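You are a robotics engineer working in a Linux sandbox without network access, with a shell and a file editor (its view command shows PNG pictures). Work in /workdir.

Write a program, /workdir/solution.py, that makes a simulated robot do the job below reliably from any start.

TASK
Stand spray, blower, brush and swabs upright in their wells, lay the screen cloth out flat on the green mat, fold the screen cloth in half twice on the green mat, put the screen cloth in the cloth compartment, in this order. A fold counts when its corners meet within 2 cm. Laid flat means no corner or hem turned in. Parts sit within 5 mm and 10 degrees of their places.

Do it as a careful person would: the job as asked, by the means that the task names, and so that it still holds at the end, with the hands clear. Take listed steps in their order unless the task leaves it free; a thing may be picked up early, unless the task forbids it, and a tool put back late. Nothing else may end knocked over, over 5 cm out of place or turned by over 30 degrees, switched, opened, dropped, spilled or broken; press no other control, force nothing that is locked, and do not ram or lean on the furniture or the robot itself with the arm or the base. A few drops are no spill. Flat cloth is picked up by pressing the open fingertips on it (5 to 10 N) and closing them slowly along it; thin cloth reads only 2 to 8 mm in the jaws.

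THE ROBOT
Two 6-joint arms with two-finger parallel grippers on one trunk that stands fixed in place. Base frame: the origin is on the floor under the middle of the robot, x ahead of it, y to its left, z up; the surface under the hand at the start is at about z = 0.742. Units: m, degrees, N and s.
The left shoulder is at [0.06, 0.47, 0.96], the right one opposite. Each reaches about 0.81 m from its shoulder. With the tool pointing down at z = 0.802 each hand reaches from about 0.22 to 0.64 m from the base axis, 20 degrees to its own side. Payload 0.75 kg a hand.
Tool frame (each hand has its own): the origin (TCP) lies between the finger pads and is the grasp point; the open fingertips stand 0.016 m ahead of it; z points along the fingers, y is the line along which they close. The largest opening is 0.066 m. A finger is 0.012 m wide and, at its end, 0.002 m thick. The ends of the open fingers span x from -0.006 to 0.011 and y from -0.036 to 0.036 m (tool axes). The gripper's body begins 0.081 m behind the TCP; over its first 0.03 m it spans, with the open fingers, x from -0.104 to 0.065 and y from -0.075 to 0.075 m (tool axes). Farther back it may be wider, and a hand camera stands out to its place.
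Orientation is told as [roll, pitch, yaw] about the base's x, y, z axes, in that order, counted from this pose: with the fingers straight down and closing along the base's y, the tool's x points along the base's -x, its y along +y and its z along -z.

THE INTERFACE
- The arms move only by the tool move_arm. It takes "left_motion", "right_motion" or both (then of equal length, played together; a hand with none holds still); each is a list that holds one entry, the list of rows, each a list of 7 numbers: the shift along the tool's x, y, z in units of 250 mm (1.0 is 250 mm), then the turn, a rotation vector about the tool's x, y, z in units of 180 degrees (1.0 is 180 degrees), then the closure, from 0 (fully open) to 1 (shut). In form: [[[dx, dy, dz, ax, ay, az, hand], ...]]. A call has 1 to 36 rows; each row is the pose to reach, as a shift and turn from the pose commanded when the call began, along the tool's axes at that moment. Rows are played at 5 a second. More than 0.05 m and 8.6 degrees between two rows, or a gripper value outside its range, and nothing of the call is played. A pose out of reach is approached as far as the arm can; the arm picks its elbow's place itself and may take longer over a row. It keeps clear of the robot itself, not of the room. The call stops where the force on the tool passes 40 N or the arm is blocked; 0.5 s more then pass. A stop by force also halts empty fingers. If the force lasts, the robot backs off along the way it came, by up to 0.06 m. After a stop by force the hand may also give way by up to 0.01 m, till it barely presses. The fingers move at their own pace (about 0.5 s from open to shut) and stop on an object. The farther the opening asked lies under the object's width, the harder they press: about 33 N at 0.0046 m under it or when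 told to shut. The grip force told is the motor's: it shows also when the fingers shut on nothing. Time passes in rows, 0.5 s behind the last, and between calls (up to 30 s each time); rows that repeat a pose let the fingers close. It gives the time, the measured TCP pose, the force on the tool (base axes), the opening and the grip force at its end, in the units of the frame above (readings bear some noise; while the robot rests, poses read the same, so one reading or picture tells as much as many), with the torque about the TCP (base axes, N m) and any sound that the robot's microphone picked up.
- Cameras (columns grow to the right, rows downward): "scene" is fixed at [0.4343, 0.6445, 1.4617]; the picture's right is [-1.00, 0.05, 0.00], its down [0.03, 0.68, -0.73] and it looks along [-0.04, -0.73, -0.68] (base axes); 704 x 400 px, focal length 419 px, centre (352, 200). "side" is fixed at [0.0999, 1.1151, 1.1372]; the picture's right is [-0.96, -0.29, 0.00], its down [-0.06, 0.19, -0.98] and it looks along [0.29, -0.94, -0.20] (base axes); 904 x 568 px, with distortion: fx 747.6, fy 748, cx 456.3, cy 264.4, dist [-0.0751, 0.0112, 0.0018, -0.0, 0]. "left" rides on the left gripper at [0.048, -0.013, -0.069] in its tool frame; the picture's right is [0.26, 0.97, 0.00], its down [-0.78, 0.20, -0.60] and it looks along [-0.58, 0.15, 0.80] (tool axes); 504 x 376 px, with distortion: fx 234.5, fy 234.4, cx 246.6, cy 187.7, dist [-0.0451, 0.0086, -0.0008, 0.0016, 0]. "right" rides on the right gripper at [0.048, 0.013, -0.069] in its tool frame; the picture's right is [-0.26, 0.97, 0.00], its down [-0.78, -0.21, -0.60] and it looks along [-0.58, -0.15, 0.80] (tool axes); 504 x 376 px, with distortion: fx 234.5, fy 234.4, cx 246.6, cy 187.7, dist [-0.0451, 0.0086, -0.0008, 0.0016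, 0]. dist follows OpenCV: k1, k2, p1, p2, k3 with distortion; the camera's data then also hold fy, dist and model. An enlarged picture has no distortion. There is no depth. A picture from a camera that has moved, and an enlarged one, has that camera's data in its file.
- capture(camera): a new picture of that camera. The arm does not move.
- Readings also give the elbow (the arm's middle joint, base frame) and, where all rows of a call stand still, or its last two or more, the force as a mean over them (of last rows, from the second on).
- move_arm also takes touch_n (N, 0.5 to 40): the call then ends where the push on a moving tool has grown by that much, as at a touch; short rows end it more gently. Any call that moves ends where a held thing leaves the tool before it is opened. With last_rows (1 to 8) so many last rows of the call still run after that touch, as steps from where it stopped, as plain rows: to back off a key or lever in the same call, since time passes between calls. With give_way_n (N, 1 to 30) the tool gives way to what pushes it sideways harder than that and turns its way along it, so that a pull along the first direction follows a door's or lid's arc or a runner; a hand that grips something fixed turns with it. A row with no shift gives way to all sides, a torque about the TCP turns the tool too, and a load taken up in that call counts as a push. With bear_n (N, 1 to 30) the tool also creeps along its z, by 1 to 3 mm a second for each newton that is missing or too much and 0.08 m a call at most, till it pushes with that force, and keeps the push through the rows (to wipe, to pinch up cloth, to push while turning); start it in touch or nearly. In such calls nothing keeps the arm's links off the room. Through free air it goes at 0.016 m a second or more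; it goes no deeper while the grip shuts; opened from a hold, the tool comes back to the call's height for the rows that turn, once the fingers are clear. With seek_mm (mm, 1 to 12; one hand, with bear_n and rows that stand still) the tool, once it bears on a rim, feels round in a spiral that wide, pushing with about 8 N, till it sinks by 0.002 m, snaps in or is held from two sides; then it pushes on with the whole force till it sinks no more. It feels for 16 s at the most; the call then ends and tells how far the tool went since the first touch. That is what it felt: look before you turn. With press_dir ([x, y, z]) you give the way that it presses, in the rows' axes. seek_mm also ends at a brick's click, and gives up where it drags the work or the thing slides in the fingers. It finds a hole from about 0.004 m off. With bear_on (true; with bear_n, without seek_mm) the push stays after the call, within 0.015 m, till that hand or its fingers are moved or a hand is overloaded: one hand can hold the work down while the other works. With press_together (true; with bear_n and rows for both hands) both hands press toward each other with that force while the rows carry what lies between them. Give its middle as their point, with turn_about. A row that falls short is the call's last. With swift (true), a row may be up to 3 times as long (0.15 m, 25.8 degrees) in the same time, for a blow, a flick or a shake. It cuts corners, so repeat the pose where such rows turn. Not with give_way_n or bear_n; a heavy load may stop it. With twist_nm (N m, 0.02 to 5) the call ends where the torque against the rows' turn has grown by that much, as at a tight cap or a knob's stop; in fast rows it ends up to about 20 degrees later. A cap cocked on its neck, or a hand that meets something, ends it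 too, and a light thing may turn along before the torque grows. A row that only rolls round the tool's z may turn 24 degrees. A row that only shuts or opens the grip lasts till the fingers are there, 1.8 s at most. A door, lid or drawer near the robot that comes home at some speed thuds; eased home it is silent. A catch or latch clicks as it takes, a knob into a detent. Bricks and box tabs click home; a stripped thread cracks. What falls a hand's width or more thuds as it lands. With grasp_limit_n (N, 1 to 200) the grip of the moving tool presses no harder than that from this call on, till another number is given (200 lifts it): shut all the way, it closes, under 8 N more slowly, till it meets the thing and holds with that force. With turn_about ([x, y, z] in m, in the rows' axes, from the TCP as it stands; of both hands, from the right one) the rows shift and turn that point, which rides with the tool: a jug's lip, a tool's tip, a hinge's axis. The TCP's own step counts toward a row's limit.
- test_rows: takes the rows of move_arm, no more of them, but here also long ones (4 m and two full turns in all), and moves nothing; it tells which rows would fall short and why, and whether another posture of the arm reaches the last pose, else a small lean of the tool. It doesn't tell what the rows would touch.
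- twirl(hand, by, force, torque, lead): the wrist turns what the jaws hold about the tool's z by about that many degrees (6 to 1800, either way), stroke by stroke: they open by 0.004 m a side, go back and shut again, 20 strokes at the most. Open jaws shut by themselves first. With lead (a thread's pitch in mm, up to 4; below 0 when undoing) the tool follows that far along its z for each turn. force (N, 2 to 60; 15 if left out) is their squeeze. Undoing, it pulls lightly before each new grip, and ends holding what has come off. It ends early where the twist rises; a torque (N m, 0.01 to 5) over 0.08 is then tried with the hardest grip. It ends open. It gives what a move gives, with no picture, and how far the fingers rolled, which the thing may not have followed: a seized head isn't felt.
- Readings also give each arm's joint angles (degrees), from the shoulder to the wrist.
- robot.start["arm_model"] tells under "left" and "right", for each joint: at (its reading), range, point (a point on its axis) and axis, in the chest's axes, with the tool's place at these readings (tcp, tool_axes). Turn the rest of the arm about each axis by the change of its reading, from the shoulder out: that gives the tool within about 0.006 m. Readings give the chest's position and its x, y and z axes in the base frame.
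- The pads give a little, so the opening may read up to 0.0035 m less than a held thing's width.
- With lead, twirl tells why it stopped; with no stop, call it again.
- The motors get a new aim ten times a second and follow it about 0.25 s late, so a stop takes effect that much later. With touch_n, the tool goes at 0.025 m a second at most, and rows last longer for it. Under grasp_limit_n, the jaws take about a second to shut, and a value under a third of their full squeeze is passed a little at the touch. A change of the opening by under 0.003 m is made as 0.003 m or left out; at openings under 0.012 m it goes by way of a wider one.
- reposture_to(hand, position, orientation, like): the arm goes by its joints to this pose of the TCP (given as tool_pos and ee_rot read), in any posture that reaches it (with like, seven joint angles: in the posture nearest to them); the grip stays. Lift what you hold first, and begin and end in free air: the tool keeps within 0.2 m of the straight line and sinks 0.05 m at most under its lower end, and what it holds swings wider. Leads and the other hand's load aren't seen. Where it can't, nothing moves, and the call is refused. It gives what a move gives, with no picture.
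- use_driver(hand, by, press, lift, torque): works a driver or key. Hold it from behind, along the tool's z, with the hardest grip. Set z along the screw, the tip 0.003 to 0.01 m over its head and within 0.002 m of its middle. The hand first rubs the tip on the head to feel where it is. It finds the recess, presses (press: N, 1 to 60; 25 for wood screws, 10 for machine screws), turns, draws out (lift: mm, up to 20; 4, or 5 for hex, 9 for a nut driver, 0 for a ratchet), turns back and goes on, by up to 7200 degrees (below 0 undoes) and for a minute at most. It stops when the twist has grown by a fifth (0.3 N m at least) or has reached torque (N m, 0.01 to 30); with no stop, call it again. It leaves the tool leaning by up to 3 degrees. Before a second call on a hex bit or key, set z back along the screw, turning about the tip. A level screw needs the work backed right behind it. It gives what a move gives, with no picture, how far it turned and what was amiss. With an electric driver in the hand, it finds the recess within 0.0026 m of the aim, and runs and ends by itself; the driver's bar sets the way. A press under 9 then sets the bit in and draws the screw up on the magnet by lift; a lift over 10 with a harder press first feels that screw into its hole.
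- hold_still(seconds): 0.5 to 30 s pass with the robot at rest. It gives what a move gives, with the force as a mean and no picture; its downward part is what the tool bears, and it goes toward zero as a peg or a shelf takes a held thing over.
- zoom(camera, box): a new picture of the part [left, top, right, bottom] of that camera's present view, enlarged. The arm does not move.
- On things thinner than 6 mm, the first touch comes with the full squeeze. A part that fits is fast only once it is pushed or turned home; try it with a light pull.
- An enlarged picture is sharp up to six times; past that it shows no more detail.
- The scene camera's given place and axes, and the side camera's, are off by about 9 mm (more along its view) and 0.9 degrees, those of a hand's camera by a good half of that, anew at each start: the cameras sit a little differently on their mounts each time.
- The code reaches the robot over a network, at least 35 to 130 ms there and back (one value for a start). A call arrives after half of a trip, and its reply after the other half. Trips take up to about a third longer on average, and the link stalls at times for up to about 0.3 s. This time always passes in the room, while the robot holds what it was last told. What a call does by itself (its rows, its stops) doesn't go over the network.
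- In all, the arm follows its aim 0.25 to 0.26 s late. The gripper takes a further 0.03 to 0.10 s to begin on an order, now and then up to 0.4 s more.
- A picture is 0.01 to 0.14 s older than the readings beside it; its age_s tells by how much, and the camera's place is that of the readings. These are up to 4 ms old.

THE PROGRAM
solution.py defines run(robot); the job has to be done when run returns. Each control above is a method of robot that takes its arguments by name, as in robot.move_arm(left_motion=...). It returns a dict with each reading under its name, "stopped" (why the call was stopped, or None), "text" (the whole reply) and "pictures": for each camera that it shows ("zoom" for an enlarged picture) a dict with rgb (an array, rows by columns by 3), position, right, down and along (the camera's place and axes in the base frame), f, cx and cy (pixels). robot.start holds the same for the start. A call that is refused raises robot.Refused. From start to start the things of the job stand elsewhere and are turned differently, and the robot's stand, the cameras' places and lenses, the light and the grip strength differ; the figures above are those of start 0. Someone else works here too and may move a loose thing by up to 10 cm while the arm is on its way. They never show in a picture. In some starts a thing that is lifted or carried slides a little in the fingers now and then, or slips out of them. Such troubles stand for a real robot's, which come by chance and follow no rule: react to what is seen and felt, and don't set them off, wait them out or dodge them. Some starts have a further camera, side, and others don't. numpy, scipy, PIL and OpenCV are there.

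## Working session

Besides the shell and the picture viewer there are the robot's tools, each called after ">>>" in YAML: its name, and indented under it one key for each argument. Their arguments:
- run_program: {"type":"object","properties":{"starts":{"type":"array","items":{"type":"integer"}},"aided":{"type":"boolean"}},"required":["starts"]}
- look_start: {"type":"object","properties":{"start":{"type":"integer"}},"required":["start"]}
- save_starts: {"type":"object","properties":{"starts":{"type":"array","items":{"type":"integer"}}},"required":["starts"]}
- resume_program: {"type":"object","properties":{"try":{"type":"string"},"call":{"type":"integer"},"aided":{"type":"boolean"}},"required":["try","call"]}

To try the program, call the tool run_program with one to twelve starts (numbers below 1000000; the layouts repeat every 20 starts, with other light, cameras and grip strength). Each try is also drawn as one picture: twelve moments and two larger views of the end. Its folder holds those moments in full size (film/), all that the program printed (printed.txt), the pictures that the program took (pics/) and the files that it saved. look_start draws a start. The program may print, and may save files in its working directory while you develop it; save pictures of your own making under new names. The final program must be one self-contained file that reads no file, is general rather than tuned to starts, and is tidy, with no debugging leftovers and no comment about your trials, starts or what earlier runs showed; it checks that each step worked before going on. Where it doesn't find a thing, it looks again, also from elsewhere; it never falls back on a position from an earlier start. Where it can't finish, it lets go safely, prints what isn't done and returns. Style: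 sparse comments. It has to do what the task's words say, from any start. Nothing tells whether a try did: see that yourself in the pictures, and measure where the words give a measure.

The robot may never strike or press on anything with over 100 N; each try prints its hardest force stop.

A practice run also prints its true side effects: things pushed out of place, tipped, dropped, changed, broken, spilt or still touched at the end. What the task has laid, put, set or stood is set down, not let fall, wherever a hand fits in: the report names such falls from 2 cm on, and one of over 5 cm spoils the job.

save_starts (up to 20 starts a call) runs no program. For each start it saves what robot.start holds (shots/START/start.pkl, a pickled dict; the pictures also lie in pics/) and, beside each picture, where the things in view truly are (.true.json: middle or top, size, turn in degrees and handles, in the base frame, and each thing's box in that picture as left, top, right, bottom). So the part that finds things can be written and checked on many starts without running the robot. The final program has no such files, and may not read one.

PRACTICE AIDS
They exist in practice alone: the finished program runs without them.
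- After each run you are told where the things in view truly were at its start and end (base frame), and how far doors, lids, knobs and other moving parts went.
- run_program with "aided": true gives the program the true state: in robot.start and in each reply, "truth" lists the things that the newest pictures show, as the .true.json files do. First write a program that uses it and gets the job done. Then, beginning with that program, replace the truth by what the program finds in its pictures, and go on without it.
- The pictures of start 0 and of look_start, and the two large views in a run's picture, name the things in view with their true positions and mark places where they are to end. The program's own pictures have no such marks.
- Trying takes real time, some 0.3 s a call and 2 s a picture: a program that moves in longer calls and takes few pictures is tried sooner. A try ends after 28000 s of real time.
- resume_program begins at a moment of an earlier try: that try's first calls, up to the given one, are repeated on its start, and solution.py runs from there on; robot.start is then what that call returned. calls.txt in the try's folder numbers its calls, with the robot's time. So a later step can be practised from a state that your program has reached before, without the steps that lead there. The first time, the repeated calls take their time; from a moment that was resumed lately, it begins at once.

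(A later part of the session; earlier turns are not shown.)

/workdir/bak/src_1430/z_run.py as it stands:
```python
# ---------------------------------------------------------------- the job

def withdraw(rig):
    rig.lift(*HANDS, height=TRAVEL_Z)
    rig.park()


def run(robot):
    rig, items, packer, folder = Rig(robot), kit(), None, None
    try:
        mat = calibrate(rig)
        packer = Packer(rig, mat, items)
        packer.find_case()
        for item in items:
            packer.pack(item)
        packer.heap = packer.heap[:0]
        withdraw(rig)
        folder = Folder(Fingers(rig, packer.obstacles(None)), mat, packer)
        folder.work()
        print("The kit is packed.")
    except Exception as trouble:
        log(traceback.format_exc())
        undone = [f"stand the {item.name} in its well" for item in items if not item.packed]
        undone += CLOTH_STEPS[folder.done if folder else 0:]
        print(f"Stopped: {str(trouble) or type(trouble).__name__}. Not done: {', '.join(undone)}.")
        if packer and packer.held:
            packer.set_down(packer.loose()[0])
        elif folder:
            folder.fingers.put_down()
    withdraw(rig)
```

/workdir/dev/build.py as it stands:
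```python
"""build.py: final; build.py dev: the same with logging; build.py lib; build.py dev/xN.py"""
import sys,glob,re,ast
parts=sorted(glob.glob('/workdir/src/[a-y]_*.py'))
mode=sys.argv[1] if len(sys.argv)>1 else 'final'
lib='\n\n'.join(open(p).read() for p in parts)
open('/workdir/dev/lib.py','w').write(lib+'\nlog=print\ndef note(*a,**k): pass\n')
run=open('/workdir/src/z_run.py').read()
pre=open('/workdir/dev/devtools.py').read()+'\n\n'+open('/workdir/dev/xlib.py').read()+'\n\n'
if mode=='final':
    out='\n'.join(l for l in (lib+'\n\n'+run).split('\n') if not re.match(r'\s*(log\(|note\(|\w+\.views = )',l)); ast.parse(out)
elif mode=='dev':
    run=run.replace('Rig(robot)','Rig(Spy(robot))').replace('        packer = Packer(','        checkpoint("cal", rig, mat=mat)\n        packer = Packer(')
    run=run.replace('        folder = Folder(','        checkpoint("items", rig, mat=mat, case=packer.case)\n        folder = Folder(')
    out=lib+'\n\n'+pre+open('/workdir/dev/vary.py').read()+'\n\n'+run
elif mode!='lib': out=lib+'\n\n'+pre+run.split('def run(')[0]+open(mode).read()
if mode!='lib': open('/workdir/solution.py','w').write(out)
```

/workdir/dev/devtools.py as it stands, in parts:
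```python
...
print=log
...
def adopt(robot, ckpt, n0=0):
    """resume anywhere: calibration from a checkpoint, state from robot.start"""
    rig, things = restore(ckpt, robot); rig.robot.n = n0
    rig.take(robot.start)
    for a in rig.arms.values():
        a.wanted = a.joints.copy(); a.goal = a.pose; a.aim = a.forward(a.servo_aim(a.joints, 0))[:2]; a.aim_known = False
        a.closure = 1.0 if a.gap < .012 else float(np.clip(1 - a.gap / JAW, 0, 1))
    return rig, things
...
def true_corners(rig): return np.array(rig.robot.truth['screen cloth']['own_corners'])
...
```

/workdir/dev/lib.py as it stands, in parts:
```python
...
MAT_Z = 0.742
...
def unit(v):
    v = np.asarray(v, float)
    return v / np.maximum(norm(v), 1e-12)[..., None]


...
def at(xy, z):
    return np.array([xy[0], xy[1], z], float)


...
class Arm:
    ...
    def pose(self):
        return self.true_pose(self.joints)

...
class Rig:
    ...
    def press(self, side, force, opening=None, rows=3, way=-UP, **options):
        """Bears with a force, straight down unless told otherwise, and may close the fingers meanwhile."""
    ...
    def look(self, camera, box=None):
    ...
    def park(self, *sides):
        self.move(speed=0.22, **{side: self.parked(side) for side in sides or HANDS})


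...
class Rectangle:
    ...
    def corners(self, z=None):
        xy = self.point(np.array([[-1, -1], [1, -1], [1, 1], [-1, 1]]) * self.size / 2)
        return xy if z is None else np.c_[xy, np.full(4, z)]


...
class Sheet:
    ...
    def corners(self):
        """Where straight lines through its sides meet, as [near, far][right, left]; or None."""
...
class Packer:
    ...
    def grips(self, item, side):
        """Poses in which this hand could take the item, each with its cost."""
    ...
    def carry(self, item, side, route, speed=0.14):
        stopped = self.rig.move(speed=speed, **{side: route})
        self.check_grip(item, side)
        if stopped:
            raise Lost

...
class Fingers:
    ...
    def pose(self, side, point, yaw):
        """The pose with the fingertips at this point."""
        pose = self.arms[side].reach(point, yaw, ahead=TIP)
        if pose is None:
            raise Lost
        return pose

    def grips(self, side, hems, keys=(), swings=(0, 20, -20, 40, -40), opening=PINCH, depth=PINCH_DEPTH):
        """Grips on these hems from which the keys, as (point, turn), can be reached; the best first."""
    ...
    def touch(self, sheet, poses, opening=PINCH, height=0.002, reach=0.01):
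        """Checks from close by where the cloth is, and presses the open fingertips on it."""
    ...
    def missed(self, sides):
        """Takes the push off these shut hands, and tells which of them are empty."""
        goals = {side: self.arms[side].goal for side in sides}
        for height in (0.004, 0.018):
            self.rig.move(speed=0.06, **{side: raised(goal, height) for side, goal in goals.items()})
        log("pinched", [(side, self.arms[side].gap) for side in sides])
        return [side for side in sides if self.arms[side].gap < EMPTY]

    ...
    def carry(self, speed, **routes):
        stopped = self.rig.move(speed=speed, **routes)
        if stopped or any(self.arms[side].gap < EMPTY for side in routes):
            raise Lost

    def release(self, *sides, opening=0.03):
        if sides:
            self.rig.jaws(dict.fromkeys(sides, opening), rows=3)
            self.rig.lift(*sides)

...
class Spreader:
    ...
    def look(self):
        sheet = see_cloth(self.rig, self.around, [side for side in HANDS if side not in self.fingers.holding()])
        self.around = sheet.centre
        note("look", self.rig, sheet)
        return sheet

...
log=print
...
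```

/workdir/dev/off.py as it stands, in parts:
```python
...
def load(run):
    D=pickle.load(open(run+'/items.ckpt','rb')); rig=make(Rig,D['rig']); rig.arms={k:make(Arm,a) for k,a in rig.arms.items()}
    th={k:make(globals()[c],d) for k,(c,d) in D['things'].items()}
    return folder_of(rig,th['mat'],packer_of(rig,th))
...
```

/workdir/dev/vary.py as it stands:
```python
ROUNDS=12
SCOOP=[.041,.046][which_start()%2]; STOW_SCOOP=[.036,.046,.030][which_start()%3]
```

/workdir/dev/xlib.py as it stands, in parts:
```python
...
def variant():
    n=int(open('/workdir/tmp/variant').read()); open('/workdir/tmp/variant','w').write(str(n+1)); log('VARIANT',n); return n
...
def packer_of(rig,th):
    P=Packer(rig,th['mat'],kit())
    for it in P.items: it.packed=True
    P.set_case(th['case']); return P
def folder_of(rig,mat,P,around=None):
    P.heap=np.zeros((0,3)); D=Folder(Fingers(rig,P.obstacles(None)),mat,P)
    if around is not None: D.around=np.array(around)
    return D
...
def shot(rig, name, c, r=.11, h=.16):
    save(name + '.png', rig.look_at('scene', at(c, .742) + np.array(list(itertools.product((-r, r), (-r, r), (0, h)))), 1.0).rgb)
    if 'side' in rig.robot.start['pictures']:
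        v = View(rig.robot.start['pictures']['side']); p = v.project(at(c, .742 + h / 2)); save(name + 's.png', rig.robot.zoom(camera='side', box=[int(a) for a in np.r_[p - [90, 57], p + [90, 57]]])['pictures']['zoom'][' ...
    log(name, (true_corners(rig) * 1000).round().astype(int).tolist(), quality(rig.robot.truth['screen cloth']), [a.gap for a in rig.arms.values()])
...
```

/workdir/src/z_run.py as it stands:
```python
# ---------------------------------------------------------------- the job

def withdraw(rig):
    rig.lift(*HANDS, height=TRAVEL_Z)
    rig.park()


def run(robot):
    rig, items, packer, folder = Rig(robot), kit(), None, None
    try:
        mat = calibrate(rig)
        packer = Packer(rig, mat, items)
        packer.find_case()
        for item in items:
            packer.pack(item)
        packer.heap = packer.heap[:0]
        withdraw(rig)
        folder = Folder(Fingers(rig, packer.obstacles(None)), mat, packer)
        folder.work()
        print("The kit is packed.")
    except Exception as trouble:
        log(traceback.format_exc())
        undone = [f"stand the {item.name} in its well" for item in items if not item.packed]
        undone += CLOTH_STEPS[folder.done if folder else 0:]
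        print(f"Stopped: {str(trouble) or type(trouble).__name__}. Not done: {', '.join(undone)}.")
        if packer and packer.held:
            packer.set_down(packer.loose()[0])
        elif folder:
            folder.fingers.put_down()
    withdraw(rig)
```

```bash
cd /workdir; python3 dev/sm.py runs/063_* | cut -c1-400; ls runs/063_start60 | head -80
```

```text
60 .21 D p3.2 .25 W182 .26 D p2 .45 W383 p2 .59 p2 
   n44 c309 .99 F[-2,-3,-11,2]z[3,17,1,6] m7,9 p2/2 
   n46 c335 .51 STRIP 7,21 p4.2 
   n49 c356 .26 PK19 [[1,0,19],[5,3,1],[-1,1,2],[-5,-3,1]] p3.0 
   n56 c376 .26 PK21 [[5,-11,17],[1,4,5],[-2,5,5],[-4,2,3]] The kit is packed.
61 .23 D p2 .44 W313 .44 D p2 .48 W329 p8.7 .5 .51 D p2 .38 W332 p2 .62 .62 D p2 .39 W258 .41 D p2 .38 W363 p2 .59 p2 .76 p3.0/2.1 .78 p2/2 .78 p2/2 .75 p2/2 
   n65 c527 .93 F[-31,-34,-3,-28]z[10,1,15,10] p0/2 ! p2 
   n67 c563 .94 F[-23,-27,-22,-34]z[9,2,21,11] m20,23 D p2 .44 W331 p2 .54 .54 p2/2 Stopped: the cloth cou
62 .22 D p2 .31 W290 .31 D p2 .49 W354 p2 .62 .62 p2/0 p2 
   n49 c345 .96 F[-25,-34,-33,-8]z[23,17,1,16] m17,19 p2/2 
   n51 c373 .92 F[-25,-19,-29,-27]z[5,1,5,1] p2/2 
   n53 c402 .86 F[-77,-24,-51,-19]z[16,3,1,1] p2/2 .81 p2/3 
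   n57 c458 .9 F[-81,-17,-5,-31]z[7,1,17,16] p2/2 
   n59 c485 .86 F[-85,-27,-48,-6]z[4,3,1,13] p2/2 
   n61 c515 .94 F[-53,-26,-29,-15]z[1,1,4,26] p2/2 
   n63 c542 .98 F[-12,-17,-26,-3]z[15,16,1,5] m7,13 p2/2 
   n65 c568 .5 STRIP 23,32 p3 Stopped: the cloth cou
63 .19 D LOST:touch>shift_in .19 D p4.2 .25 W194 .27 D p2 .3 W248 .31 D p2 .45 W360 p2 .56 .57 D p2 .56 W346 p2 .64 .66 p2/2 
   n52 c388 .89 F[-2,-61,-34,-1]z[4,10,4,9] p2/1 
   n54 c415 .99 F[-8,-10,-2,-3]z[1,1,1,16] m7,7 p2/2 
   n56 c443 .52 STRIP 16,28 p3.9 
   n59 c465 .27 PK28 [[6,2,25],[-17,-8,10],[7,4,1],[5,2,14]] p3.1 
   n66 c485 .26 PK39 [[6,5,26],[-22,-17,7],[9,7,3],[8,5,14]] The kit is packed.
64 .19 D p2 .32 W232 .34 D p2 .42 W356 p2 .72 .72 p2/0 p2 
   n45 c322 .95 F[-6,-6,-4,-37]z[8,1,1,14] p2/1 
   n47 c349 1.0 F[2,-2,1,-3]z[1,10,10,2] m4,5 p2/3 
   n49 c375 .53 STRIP 9,15 p2 
   n52 c397 .26 PK23 [[3,9,18],[7,-2,5],[3,1,1],[-12,-9,15]] p3.3 
   n59 c417 .24 PK36 [[3,9,22],[8,-1,10],[4,11,3],[-16,-18,13]] The kit is packed.
65 .2 D p2 .32 W298 .35 D p3 .39 W352 p2 .56 p2 .64 p2/2 
   n46 c323 .99 F[1,-8,-2,1]z[1,12,1,1] m5,8 p2/2 
   n48 c349 .52 STRIP 8,9 p3 
   n51 c371 .26 PK36 [[1,5,1],[-11,-18,26],[1,12,13],[10,1,3]] p8.8 
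   n58 c391 .25 PK26 [[2,3,3],[-10,-13,20],[-1,10,18],[9,0,5]] The kit is packed.
66 .23 D p2 .36 W269 .36 D p2 .31 W352 p2 .58 p2 
   n45 c313 .88 F[2,2,-93,-12]z[10,5,25,1] p2/2 
   n47 c343 .97 F[3,-18,-8,0]z[1,17,1,1] m15,8 p2/2 
   n49 c373 .99 F[-1,-1,0,-7]z[4,1,2,15] m8,4 p2/2 
   n51 c401 .53 STRIP 5,17 p4.3 
   n54 c426 .27 PK18 [[-3,1,1],[-3,-4,19],[4,5,12],[1,-2,6]] p9.1 
   n61 c446 .26 PK19 [[-3,2,3],[2,-11,16],[1,6,14],[-1,2,10]] The kit is packed.
67 .26 D p2 .37 W256 .39 D p2 .37 W276 .37 D p2 .38 W245 .39 D p2 .34 W256 .35 D p0 p0 p2 .32 W253 .32 D p2 .39 W347 p2 .5 p2 .6 p2/2 
   n65 c471 .88 F[-27,-41,-71,-9]z[14,8,1,1] NEAR LOST:pinch>touch 
   n66 c475 .88 F[-27,-41,-71,-9]z[14,8,1,1] NEAR LOST:pinch>touch 
   n67 c479 .88 F[-27,-41,-71,-9]z[14,8,1,1] D p2 .48 W316 .5 D p2 .45 W329 .46 D p2 .52 W356 p2 .63 Stopped: the cloth cou
68 .2 D p2 .28 W254 .3 D p2 .4 W324 .42 D p2 .36 W277 .37 D p2 .36 W339 p2 .63 p2 .64 D p2 .37 W332 p2 .47 .48 D p2 .29 W240 .3 D p2 .26 W298 .27 D p2 .36 W376 p2 .49 .49 D p2 .45 W280 .45 D p3.2 .53 W334 p2 .66 .67 p2/2 
   n68 c574 .88 F[-36,-46,-15,-28]z[1,12,1,25] p2/2 Stopped: the cloth cou
69 .23 D p2 .37 W238 .38 D p0 p3 .39 W270 .4 D p2 .37 W356 p2 .7 .72 p2/2 
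   n48 c357 .96 F[-7,-3,-17,-14]z[4,1,1,2] m20,15 p2/2 
   n50 c385 .98 F[-11,-2,-7,-6]z[9,12,6,2] m8,12 p2/2 
   n52 c414 .52 STRIP 6,10 p3.2 
   n55 c435 .26 PK27 [[7,1,4],[-1,2,1],[-5,-10,25],[-1,8,6]] p7.4 
   n62 c455 .25 PK24 [[4,3,8],[-4,3,3],[-2,-11,23],[2,6,15]] The kit is packed.
70 .2 D p3.1 .31 W275 .32 D p1 .33 W284 .33 D p2 LOST:draw_out>carry .24 D p2 .47 W284 .47 D p2 .41 W291 .42 D p2 .32 W303 .32 D p3 .35 W280 .36 D p2 .42 W319 .43 D p2 .5 W347 p3 .64 .64 p2/2 
   n61 c471 .97 F[-23,-13,-5,-12]z[16,17,1,1] m13,17 NEAR LOST:pinch>touch 
   n62 c475 .97 F[-23,-13,-5,-12]z[16,17,1,1] m13,18 NEAR LOST:pinch>touch Stopped: the cloth cou
71 .27 D p2 .37 W345 p2 .45 p2 .8 p2/2 
   n44 c301 .99 F[-5,-3,-3,-11]z[1,1,2,21] m6,5 p3/2 
   n46 c329 .98 F[-2,-12,-26,-5]z[1,19,19,1] m10,8 p2/2 
   n48 c357 .5 STRIP 18,28 p7.3 
   n51 c379 .27 PK21 [[3,-4,20],[2,-1,2],[-1,3,5],[-5,3,1]] p3.6 
   n58 c401 .27 PK27 [[11,-14,12],[-1,3,7],[-4,7,10],[-6,5,3]] The kit is packed.
cal.ckpt
calls.txt
film
film.png
items.ckpt
log.txt
n01_hover_spray.png
n02_held_spray.png
n04_hover_spray.png
n05_held_spray.png
n06_held_spray.png
n07_well_spray.png
n09_seated_spray.png
n10_hover_blower.png
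n11_held_blower.png
n13_hover_blower.png
n14_held_blower.png
n15_held_blower.png
n16_well_blower.png
n18_seated_blower.png
n19_hover_brush.png
n20_held_brush.png
n22_hover_brush.png
n23_held_brush.png
n24_held_brush.png
n25_well_brush.png
n27_seated_brush.png
n28_hover_swabs.png
n29_held_swabs.png
n31_hover_swabs.png
n32_held_swabs.png
n33_held_swabs.png
n34_well_swabs.png
n36_seated_swabs.png
n37_look.pkl
n37_look.png
n38_look.pkl
n38_look.png
n39_look.pkl
n39_look.png
n40_look.pkl
n40_look.png
n41_hung.png
n42_look.pkl
n42_look.png
n43_hung.png
n44_look.pkl
n44_look.png
n45_hung.png
n46_look.pkl
n46_look.png
n47_scooped.png
n48_over.png
n49_look.pkl
n49_look.png
n50_scooped.png
n51_inside.png
n52_seated_spray.png
n53_seated_blower.png
n54_seated_brush.png
n55_seated_swabs.png
n56_stowed.pkl
n56_stowed.png
pics
printed.txt
solution.py
```

```bash
cd /workdir; ls -d runs/06[12]*; ls runs/062*/ | head -40; cat runs/062*/log.txt | cut -c1-260; python3 - <<'E'
import pickle
v,t=pickle.load(open('/workdir/runs/063_start60/n44_look.pkl','rb'))
print(t)
E
```

```text
runs/061_start37
runs/062_start37
a0.png
a1.png
a2.png
calls.txt
film
film.png
log.txt
n01_look.pkl
n01_look.png
n02_look.pkl
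n02_look.png
p0.png
p1.png
p2.png
pics
printed.txt
solution.py
n01_look c 360 t 663.0 w 5 [[0.592, -0.239, 0.743], [0.605, 0.04, 0.762], [0.333, 0.079, 0.749], [0.307, -0.211, 0.743]] 0.99 FLAT sides [-8, -14, -19, -3] z [1, 20, 7, 1] top 20 [0.0661, 0.0661] ('area 0.996', [0.299, 0.298])
at [0.621 0.049 0.756] [0.628 0.059]
   [375] move_arm note: left hand out of reach, approached as far as the arm can: row 4 (row 4: joint 2 at its end (1 is at the shoulder); short by 0.0 m and 0.0 degrees)
p0 FLAT sides [-3, -14, -14, -7] z [1, 12, 7, 1] top 12 [[600, -227, 743], [625, 52, 754], [347, 81, 749], [310, -204, 743]]
a0 FLAT sides [-3, -16, -23, -7] z [1, 17, 7, 1] top 17 [[600, -227, 743], [616, 50, 759], [347, 81, 749], [310, -204, 743]]
   [389] move_arm note: left hand out of reach, approached as far as the arm can: row 1 (row 1: joint 2 at its end (1 is at the shoulder); short by 0.008 m and 1.0 degrees)
   [390] move_arm note: left hand out of reach, approached as far as the arm can: row 1 (row 1: joint 2 at its end (1 is at the shoulder); short by 0.01 m and 1.0 degrees)
   [391] move_arm note: left hand out of reach, approached as far as the arm can: row 1 (row 1: joint 2 at its end (1 is at the shoulder); short by 0.017 m and 2.0 degrees)
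   [392] move_arm note: left hand out of reach, approached as far as the arm can: row 1 (row 1: joint 2 at its end (1 is at the shoulder); short by 0.021 m and 2.0 degrees)
at [0.624 0.058 0.746] [0.628 0.059]
   [393] move_arm note: left hand out of reach, approached as far as the arm can: row 4 (row 4: joint 2 at its end (1 is at the shoulder); short by 0.0 m and 0.0 degrees)
p1 FLAT sides [-3, -16, -12, -6] z [1, 6, 7, 1] top 11 [[601, -224, 743], [630, 52, 748], [350, 82, 749], [311, -203, 743]]
a1 FLAT sides [-3, -19, -23, -6] z [1, 17, 7, 1] top 17 [[601, -224, 743], [619, 50, 759], [350, 82, 749], [311, -203, 743]]
   [404] move_arm note: left hand out of reach, approached as far as the arm can: row 8 (row 8: joint 2 at its end (1 is at the shoulder); short by 0.007 m and 0.0 degrees)
   [405] move_arm note: left hand out of reach, approached as far as the arm can: row 1 (row 1: joint 2 at its end (1 is at the shoulder); short by 0.01 m and 1.0 degrees)
   [406] move_arm note: left hand out of reach, approached as far as the arm can: row 1 (row 1: joint 2 at its end (1 is at the shoulder); short by 0.012 m and 1.0 degrees)
   [407] move_arm note: left hand out of reach, approached as far as the arm can: row 1 (row 1: joint 2 at its end (1 is at the shoulder); short by 0.012 m and 1.0 degrees)
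   [408] move_arm stopped: stopped in row 2 (left hand): the force on the tool passed its limit at 40 N (the readings are from after the stop); the commanded pose is now the measured one
   [408] move_arm note: left hand out of reach, approached as far as the arm can: row 1 (row 1: joint 2 at its end (1 is at the shoulder); short by 0.01 m and 1.0 degrees)
at [0.626 0.073 0.748] [0.628 0.059]
p2 FLAT sides [-3, -12, -19, -8] z [1, 12, 7, 1] top 13 [[607, -208, 743], [636, 72, 754], [361, 82, 749], [316, -200, 743]]
a2 FLAT sides [-4, -32, -33, -7] z [1, 17, 7, 1] top 17 [[606, -210, 743], [618, 51, 759], [359, 84, 749], [316, -200, 743]]
n02_look c 421 t 751.4 w 199 [[0.606, -0.21, 0.743], [0.618, 0.051, 0.759], [0.359, 0.084, 0.749], [0.316, -0.2, 0.743]] 0.9 FLAT sides [-4, -32, -33, -7] z [1, 17, 7, 1] top 17 [0.0, 0.0661] ('area 0.911', [0.292, 0.297])
(np.float64(0.031198458823369524), np.float64(0.013902588119647154))
{'name': 'screen cloth', 'centre': [0.443, -0.118, 0.744], 'corners': [[0.285, 0.012, 0.748], [0.309, -0.279, 0.745], [0.597, -0.24, 0.759], [0.579, 0.042, 0.743]], 'top_z': 0.759, 'own_corners': [[0.309, -0.279, 0.745], [0.597, -0.24, 0.759], [0.579, 0.042, 0.743], [0.285, 0.012, 0.748]], 'lies_open': 0.99}
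```

```bash
cd /workdir; cat dev/grid.py; python3 dev/grid.py tmp/g.png 2 300 runs/062_start37/p0.png runs/062_start37/a0.png runs/062_start37/p1.png runs/062_start37/a1.png runs/062_start37/p2.png runs/062_start37/a2.png
```

```text
import sys,glob,cv2,numpy as np
out,cols,h=sys.argv[1],int(sys.argv[2]),int(sys.argv[3]); ims=[]
for g in sys.argv[4:]:
    for f in sorted(glob.glob(g)):
        im=cv2.imread(f); im=cv2.resize(im,(round(im.shape[1]*h/im.shape[0]),h),interpolation=cv2.INTER_AREA)
        cv2.putText(im,f.split('start')[-1][:-4].replace('/',' '),(3,h-5),0,.45,(255,255,255),1); ims.append(im)
w=max(i.shape[1] for i in ims); ims=[np.pad(i,((0,0),(0,w-i.shape[1]),(0,0))) for i in ims]
while len(ims)%cols: ims.append(ims[0]*0)
cv2.imwrite(out,np.vstack([np.hstack(ims[k:k+cols]) for k in range(0,len(ims),cols)]))
```

View /workdir/tmp/g.png

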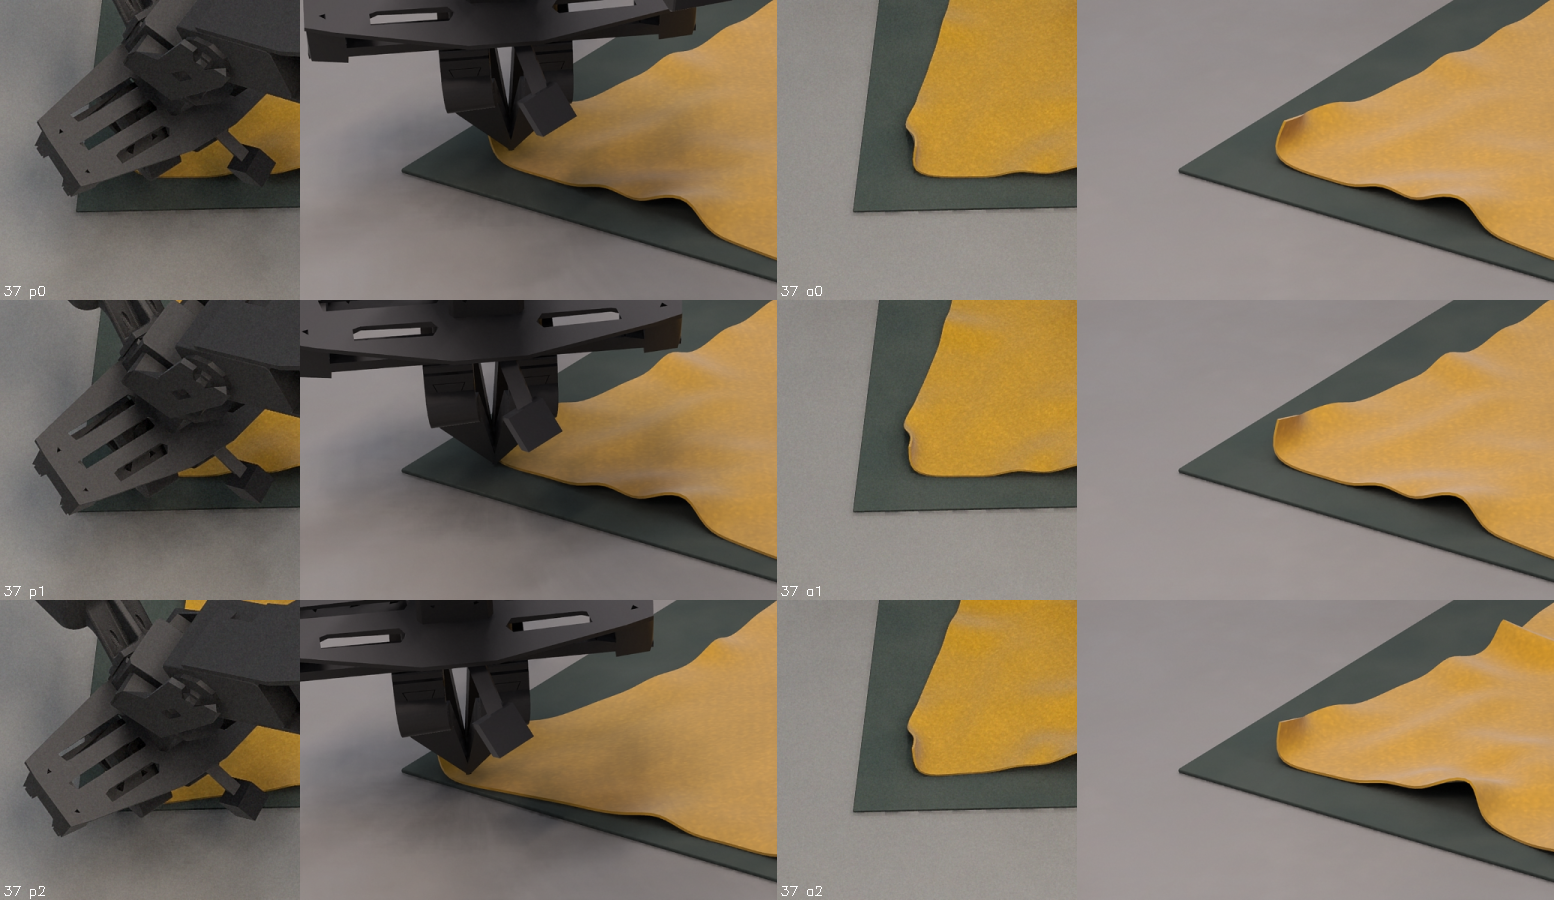

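```bash
cd /workdir; python3 dev/grid.py tmp/g.png 4 225 runs/063_start60/n4[78]_*.png runs/063_start60/n5[01]_*.png runs/063_start64/n5[01]_*.png runs/063_start64/n5[34]_*.png runs/063_start65/n49_*.png runs/063_start65/n50_*.png runs/063_start65/n5[23]_*.png runs/063_start69/n5[34]_*.png runs/063_start69/n5[67]_*.png
```

```text
(no output)
```

View /workdir/tmp/g.png

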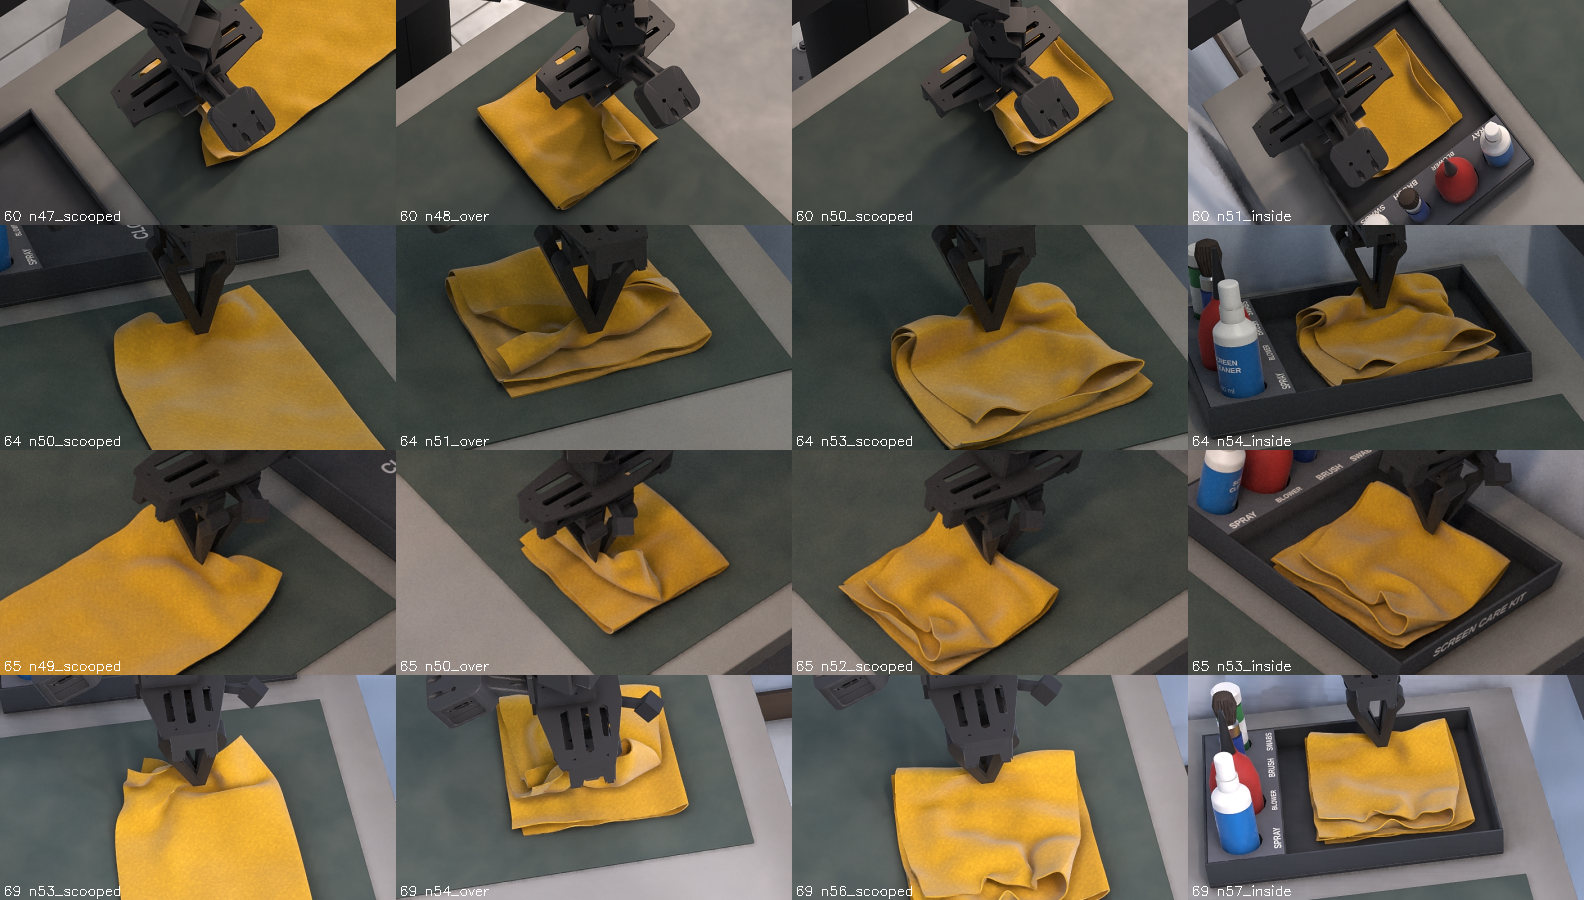

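```bash
cd /workdir; ls dev; for n in 24 25 26; do echo "== x$n"; cat dev/x$n.py; done; for r in 046 047 048 049 050; do echo "== $r"; cat runs/${r}_*/log.txt | cut -c1-230 | tail -12; ls runs/${r}_*/*.png | xargs -n1 basename | tr '\n' ' '; done
```

```text
__pycache__
base0.py
build.py
cal0.pkl
cal2.pkl
cal5.pkl
cal8.pkl
cam0.py
cl.py
cl.sh
corners.py
devtools.py
ed.py
fit0.py
fit1.py
fit2.py
fit3.py
fit4.py
grid.py
lib.py
mont.py
off.py
old_flatten.py
sheet.py
show.sh
sm.py
t1.py
t10.py
t11.py
t12.py
t13.py
t14.py
t15.py
t16.py
t17.py
t18.py
t19.py
t2.py
t20.py
t21.py
t22.py
t23.py
t24.py
t25.py
t3.py
t4.py
t5.py
t6.py
t7.py
t8.py
t9.py
vary.py
views.py
vs.py
x1.py
x10.py
x11.py
x12.py
x13.py
x14.py
x15.py
x16.py
x17.py
x18.py
x19.py
x2.py
x20.py
x21.py
x22.py
x23.py
x24.py
x25.py
x26.py
x27.py
x28.py
x29.py
x3.py
x30.py
x31.py
x4.py
x5.py
x6.py
x7.py
x8.py
x9.py
xlib.py
== x24
def run(robot):
  try:
    rig, th = adopt(robot, '/workdir/runs/039_start32/items.ckpt', 323); mat = th['mat']; P = packer_of(rig, th)
    D = folder_of(rig, mat, P, (.44, -.1))
    D.trail = np.array([-1., 0]); D.lay_by_hem(D.look()); D.fingers.put_down(); D.look(); cornershots(rig, 'c1')
    D.work(); rig.park()
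  except Exception: log(traceback.format_exc())
== x25
def shot(rig, name, c, r=.11, h=.16):
    save(name + '.png', rig.look_at('scene', at(c, .742) + np.array(list(itertools.product((-r, r), (-r, r), (0, h)))), 1.0).rgb)
def run(robot):
  try:
    rig, th = adopt(robot, '/workdir/runs/039_start32/items.ckpt', 323); mat = th['mat']; P = packer_of(rig, th)
    D = folder_of(rig, mat, P, (.44, -.1)); F = D.fingers
    D.fold_first(D.look()); F.put_down(); strip = D.look(); rig.park('left')
    a, b = strip.corners().mean(0); way = unit(b - a); c = (a + b) / 2; op = .06
    g = F.choose('right', [(0, c, way)], (), (0,), op, op / 2); F.pinch(None, {'right': g}, op, tries=1); shot(rig, 's1', c, .08, .05)
    yaw = rig.arms['right'].yaw(g.pose); ell = .147 - op / 2
    F.carry(.1, right=F.pose('right', at(c, MAT_Z + .07), yaw)); shot(rig, 's2', c)
    F.carry(.1, right=F.pose('right', at(c, MAT_Z + ell + .03), yaw)); shot(rig, 's3', c); note('hung', rig)
    F.carry(.12, right=[F.pose('right', at(c + way * y, MAT_Z + h), yaw) for y, h in ((.1, ell + .02), (.05, ell - .005), (.07 - ell, .04), (.03 - ell, .014))]); shot(rig, 's4', c, .11, .05)
    F.release('right'); D.look(); shot(rig, 's5', c, .11, .05)
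  except Exception: log(traceback.format_exc())
== x26
def shot(rig, name, c, r=.11, h=.16):
    save(name + '.png', rig.look_at('scene', at(c, .742) + np.array(list(itertools.product((-r, r), (-r, r), (0, h)))), 1.0).rgb)
def run(robot):
  try:
    rig, th = adopt(robot, '/workdir/runs/039_start32/items.ckpt', 358); mat = th['mat']; P = packer_of(rig, th)
    D = folder_of(rig, mat, P, (.39, -.1)); F = D.fingers; arm = rig.arms['right']
    op, dx, force, rows = [(.05, -.035, 7, 6), (.06, 0, 7, 24), (.04, 0, 3, 10), (.05, 0, 14, 10)][variant()]
    strip = D.look(); rig.park('left'); c0 = true_corners(rig)
    a, b = strip.corners().mean(0); way = unit(b - a); c = (a + b) / 2 + [dx, 0]
    g = F.choose('right', [(0, c, way)], (), (0,), op, op / 2)
    globals()['PINCH_FORCE'] = force
    F.touch(None, {'right': g.pose}, op)
    for r in (rows, 2, 2):
        if not rig.press('right', force, 0.0, rows=r): break
    shot(rig, 's1', c, .08, .05); log('moved', ((true_corners(rig) - c0) * 1000).round().tolist()); F.missed(['right'])
    yaw = arm.yaw(g.pose); ell = .147 - op / 2
    F.carry(.1, right=F.pose('right', at(c, MAT_Z + ell + .03), yaw)); shot(rig, 's3', c); log('hang', quality(rig.robot.truth['screen cloth']))
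    F.carry(.12, right=[F.pose('right', at(c + way * y, MAT_Z + h), yaw) for y, h in ((.1, ell + .02), (.05, ell - .005), (.07 - ell, .04), (.03 - ell, .014))])
    F.release('right'); shot(rig, 's5', c, .11, .05); log('end', quality(rig.robot.truth['screen cloth']))
  except Exception: log(traceback.format_exc())
== 046
n01_look c 329 t 569.8 w 4 [[0.586, 0.051, 0.744], [0.592, -0.242, 0.743], [0.3, -0.254, 0.743], [0.294, 0.04, 0.743]] 1.0 FLAT sides [-2, -1, -2, 0] z [2, 1, 1, 1] top 8 [0.0658, 0.0659] ('area 1.009', [0.302, 0.303])
shift [0. 0.] 0.89 69
shift [0. 0.] 0.92 69
pinched [('right', 0.0022), ('left', 0.0022)]
span 0.2737778446246672 [0.0022, 0.0022]
n02_hung c 347 t 604.2 w 72 [[0.462, 0.048, 0.766], [0.455, -0.243, 0.757], [0.453, -0.248, 0.758], [0.46, 0.043, 0.765]] 0.07  [0.0022, 0.0022] 
n03_look c 358 t 617.6 w 106 [[0.461, 0.057, 0.746], [0.463, -0.237, 0.743], [0.457, -0.241, 0.743], [0.458, 0.053, 0.744]] 0.53 STRIP [3, 4, 2]=5 [-6, -4, 0]=7 [0.0659, 0.0659] ('area 0.506', [0.148, 0.301])
pinched [('right', 0.0029)]
n04_hung c 374 t 641.0 w 147 [[0.456, -0.064, 0.771], [0.456, -0.097, 0.769], [0.454, -0.098, 0.752], [0.446, -0.076, 0.754]] 0.08 PACKET max 39 [[3, 20, 29], [3, -13, 27], [1, -14, 10], [-7, 8, 12]] top 172 [0.0659, 0.0029] 
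n05_look c 383 t 653.5 w 178 [[0.461, -0.058, 0.747], [0.452, -0.071, 0.743], [0.447, -0.047, 0.743], [0.444, -0.044, 0.748]] 0.28 PACKET max 28 [[10, -3, 5], [1, -16, 1], [-4, 8, 1], [-7, 11, 6]] top 26 [0.0659, 0.0658] ('area 0.
film.png n01_look.png n02_hung.png n03_look.png n04_hung.png n05_look.png s1.png s2.png s3.png s4.png s5.png == 047
VARIANT 0
n01_look c 364 t 620.7 w 150 [[0.461, 0.057, 0.746], [0.463, -0.237, 0.743], [0.457, -0.241, 0.743], [0.458, 0.053, 0.744]] 0.53 STRIP [3, 4, 2]=5 [-6, -4, 0]=7 [0.0659, 0.0659] ('area 0.505', [0.148, 0.3])
moved [[-9.0, -5.0, 0.0], [-10.0, 7.0, 2.0], [-7.0, 2.0, 3.0], [-5.0, 0.0, 1.0]]
pinched [('right', 0.0018)]
hang 
end 
film.png n01_look.png s1.png s3.png s5.png == 048
VARIANT 1
n01_look c 364 t 620.7 w 9 [[0.461, 0.057, 0.746], [0.463, -0.237, 0.743], [0.457, -0.241, 0.743], [0.458, 0.053, 0.744]] 0.53 STRIP [3, 4, 2]=5 [-6, -4, 0]=7 [0.0659, 0.0659] ('area 0.505', [0.148, 0.3])
moved [[-1.0, -14.0, 0.0], [-1.0, 28.0, 0.0], [-2.0, 17.0, 4.0], [-1.0, -13.0, 0.0]]
pinched [('right', 0.0077)]
hang 
end 
film.png n01_look.png s1.png s3.png s5.png == 049
VARIANT 2
n01_look c 364 t 620.7 w 7 [[0.461, 0.057, 0.746], [0.463, -0.237, 0.743], [0.457, -0.241, 0.743], [0.458, 0.053, 0.744]] 0.53 STRIP [3, 4, 2]=5 [-6, -4, 0]=7 [0.0659, 0.0659] ('area 0.505', [0.148, 0.3])
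moved [[6.0, -17.0, -1.0], [-2.0, 16.0, 0.0], [-2.0, 2.0, 4.0], [-1.0, -1.0, 1.0]]
pinched [('right', 0.0021)]
hang 
end 
film.png n01_look.png s1.png s3.png s5.png == 050
VARIANT 3
n01_look c 364 t 620.7 w 7 [[0.461, 0.057, 0.746], [0.463, -0.237, 0.743], [0.457, -0.241, 0.743], [0.458, 0.053, 0.744]] 0.53 STRIP [3, 4, 2]=5 [-6, -4, 0]=7 [0.0659, 0.0659] ('area 0.505', [0.148, 0.3])
moved [[1.0, -15.0, 1.0], [-13.0, 19.0, 2.0], [-12.0, 9.0, 4.0], [-11.0, -1.0, 0.0]]
pinched [('right', 0.0026)]
hang 
end PACKET max 46 [[28, 3, 1], [-5, -10, 8], [-18, -3, 1], [-4, 12, 6]] top 49
film.png n01_look.png s1.png s3.png s5.png 
```

```bash
cd /workdir; python3 dev/grid.py tmp/g.png 4 225 runs/046_*/s[1-5].png runs/047_*/s[13].png runs/048_*/s[135].png runs/050_*/s[13].png
```

```text
(no output)
```

View /workdir/tmp/g.png

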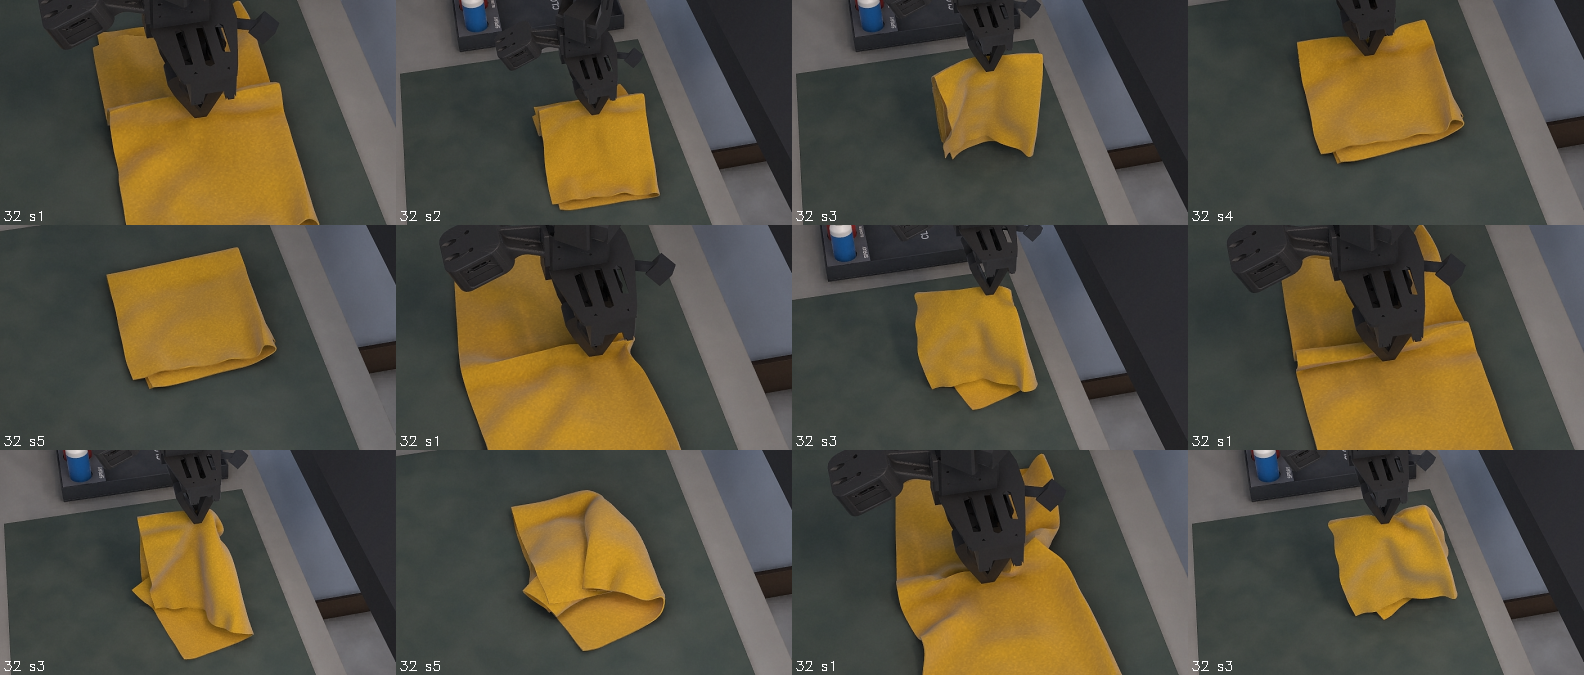

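```bash
cd /workdir; cp -r src bak/src_1545
cat > dev/x32.py <<'E'
def pleat(F, side, point, way, op, force=7):
    g = F.grips(side, [(0, point, way)], (), (0,), op, op / 2)[0]
    F.touch(None, {side: g.pose}, op)
    for r in (6, 2, 2):
        if not F.rig.press(side, force, 0.0, rows=r): break
    F.missed([side]); return F.arms[side].yaw(g.pose)
def run(robot):
  try:
    rig, th = adopt(robot, '/workdir/runs/039_start32/items.ckpt', 358); mat = th['mat']; P = packer_of(rig, th)
    D = folder_of(rig, mat, P, (.39, -.1)); F = D.fingers; arm = rig.arms['right']
    op1, lift, op = [(.046, .02, .06), (.046, .05, .046), (.06, .02, .046)][variant()]
    strip = D.look(); rig.park('left'); c0 = true_corners(rig)
    moved = lambda: log('moved', ((true_corners(rig) - c0) * 1000).round().tolist())
    C = strip.corners(); a, b = C.mean(0); way = unit(b - a); c = (a + b) / 2; edge = C[0].mean(0); inward = unit(c - edge)
    yaw = pleat(F, 'right', edge + inward * .009, way, op1); shot(rig, 's1', c, .08, .05); moved()
    tip = F.tip('right')[:2]
    F.carry(.08, right=[F.pose('right', at(tip, MAT_Z + h), yaw) for h in (lift, .006)])
    F.release('right', opening=.02); shot(rig, 's2', c, .08, .05); moved()
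    yaw = pleat(F, 'right', c, way, op); shot(rig, 's3', c, .08, .05); moved()
    ell = .147 - op / 2 - .008
    F.carry(.1, right=F.pose('right', at(c, MAT_Z + ell + .03), yaw)); shot(rig, 's4', c)
    F.carry(.12, right=[F.pose('right', at(c + way * y, MAT_Z + h), yaw) for y, h in ((.1, ell + .02), (.05, ell - .005), (.07 - ell, .04), (.03 - ell, .014))])
    shot(rig, 's5', c, .11, .05)
    F.release('right'); shot(rig, 's6', c, .11, .05)
  except Exception: log(traceback.format_exc())
E
echo 0 > tmp/variant; python3 dev/build.py dev/x32.py
```

```text
(no output)
```

>>> resume_program:
  try: "046_start32"
  call: 358
  aided: true

```text
start 32: the program ran to its end; ended at 674 s after 45 calls; force stops 0; side effects: none; picture: runs/064_start32/film.png
truly, at the start (base frame, m): spray bottle middle [0.671, 0.18, 0.799], turned -5.0 degrees; air blower middle [0.531, 0.235, 0.802], turned -98.0 degrees; dust brush middle [0.54, 0.17, 0.795], turned -102.0 degrees; swab tube middle [0.41, 0.357, 0.784], turned 119.0 degrees; screen cloth middle [0.33, 0.152, 0.759], its own corners [[0.305, 0.256, 0.741], [0.335, 0.163, 0.741], [0.421, 0.034, 0.743], [0.272, 0.184, 0.772]], 20% lying open; green mat top [0.46, -0.12, 0.742], turned 90.0 degrees; cloth compartment top [0.386, -0.455, 0.744], turned -90.0 degrees; kit case middle [0.42, -0.455, 0.754], turned -90.0 degrees; network lead middle [0.376, 0.45, 0.743]
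truly, at the end (base frame, m): spray bottle middle [0.522, -0.381, 0.803], turned -52.0 degrees; air blower middle [0.521, -0.436, 0.806], turned -113.0 degrees; dust brush middle [0.522, -0.489, 0.799], turned -126.0 degrees; swab tube middle [0.52, -0.532, 0.788], turned 78.0 degrees; screen cloth middle [0.385, -0.132, 0.748], its own corners [[0.446, -0.049, 0.747], [0.451, -0.08, 0.743], [0.448, -0.058, 0.743], [0.421, -0.057, 0.743]], 27% lying open; green mat top [0.46, -0.12, 0.742], turned 90.0 degrees; cloth compartment top [0.386, -0.455, 0.744], turned -90.0 degrees; network lead middle [0.376, 0.45, 0.743]; kit case middle [0.42, -0.455, 0.754], turned -90.0 degrees
```

```bash
cd /workdir; cat runs/064_*/log.txt | cut -c1-250; python3 dev/grid.py tmp/g.png 3 280 runs/064_*/s[1-6].png
```

```text
VARIANT 0
n01_look c 364 t 620.9 w 1137 [[0.461, 0.057, 0.746], [0.463, -0.237, 0.743], [0.457, -0.241, 0.743], [0.458, 0.053, 0.744]] 0.53 STRIP [3, 4, 2]=5 [-6, -4, 0]=7 [0.0659, 0.0659] ('area 0.505', [0.148, 0.3])
   [371] move_arm stopped: stopped in row 2 (right hand): the held thing left the tool; the commanded pose is now the measured one
pinched [('right', 0.0034)]
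s1 [[448, 55, 747], [442, -234, 744], [439, -238, 743], [447, 53, 745]] STRIP [1, 2, 2]=3 [3, 4, 1]=5 [0.0659, 0.0034]
moved [[-13.0, -2.0, 1.0], [-21.0, 3.0, 1.0], [-18.0, 3.0, 0.0], [-11.0, 0.0, 1.0]]
s2 [[448, 56, 747], [439, -233, 744], [436, -237, 743], [447, 53, 745]] STRIP [1, 3, 2]=3 [3, 4, 1]=5 [0.0659, 0.0195]
moved [[-13.0, -1.0, 1.0], [-24.0, 4.0, 1.0], [-21.0, 4.0, 0.0], [-11.0, 0.0, 1.0]]
pinched [('right', 0.0029)]
s3 [[449, 31, 746], [445, -197, 745], [443, -212, 744], [447, 33, 745]]  [0.0659, 0.0029]
moved [[-12.0, -26.0, 0.0], [-18.0, 40.0, 2.0], [-14.0, 29.0, 1.0], [-11.0, -20.0, 1.0]]
s4 [[450, -65, 759], [448, -117, 773], [445, -115, 757], [430, -85, 745]] PACKET max 53 [[7, 30, 17], [5, -22, 31], [2, -20, 15], [-13, 10, 3]] top 171 [0.0659, 0.0029]
s5 [[446, -47, 748], [451, -80, 743], [448, -58, 743], [421, -57, 743]] PACKET max 37 [[5, 13, 6], [10, -20, 1], [7, 2, 1], [-21, 3, 1]] top 53 [0.0659, 0.0029]
s6 [[446, -49, 747], [451, -80, 743], [448, -58, 743], [421, -57, 743]] PACKET max 37 [[5, 12, 5], [10, -19, 1], [7, 3, 1], [-21, 4, 1]] top 28 [0.0659, 0.0299]
```

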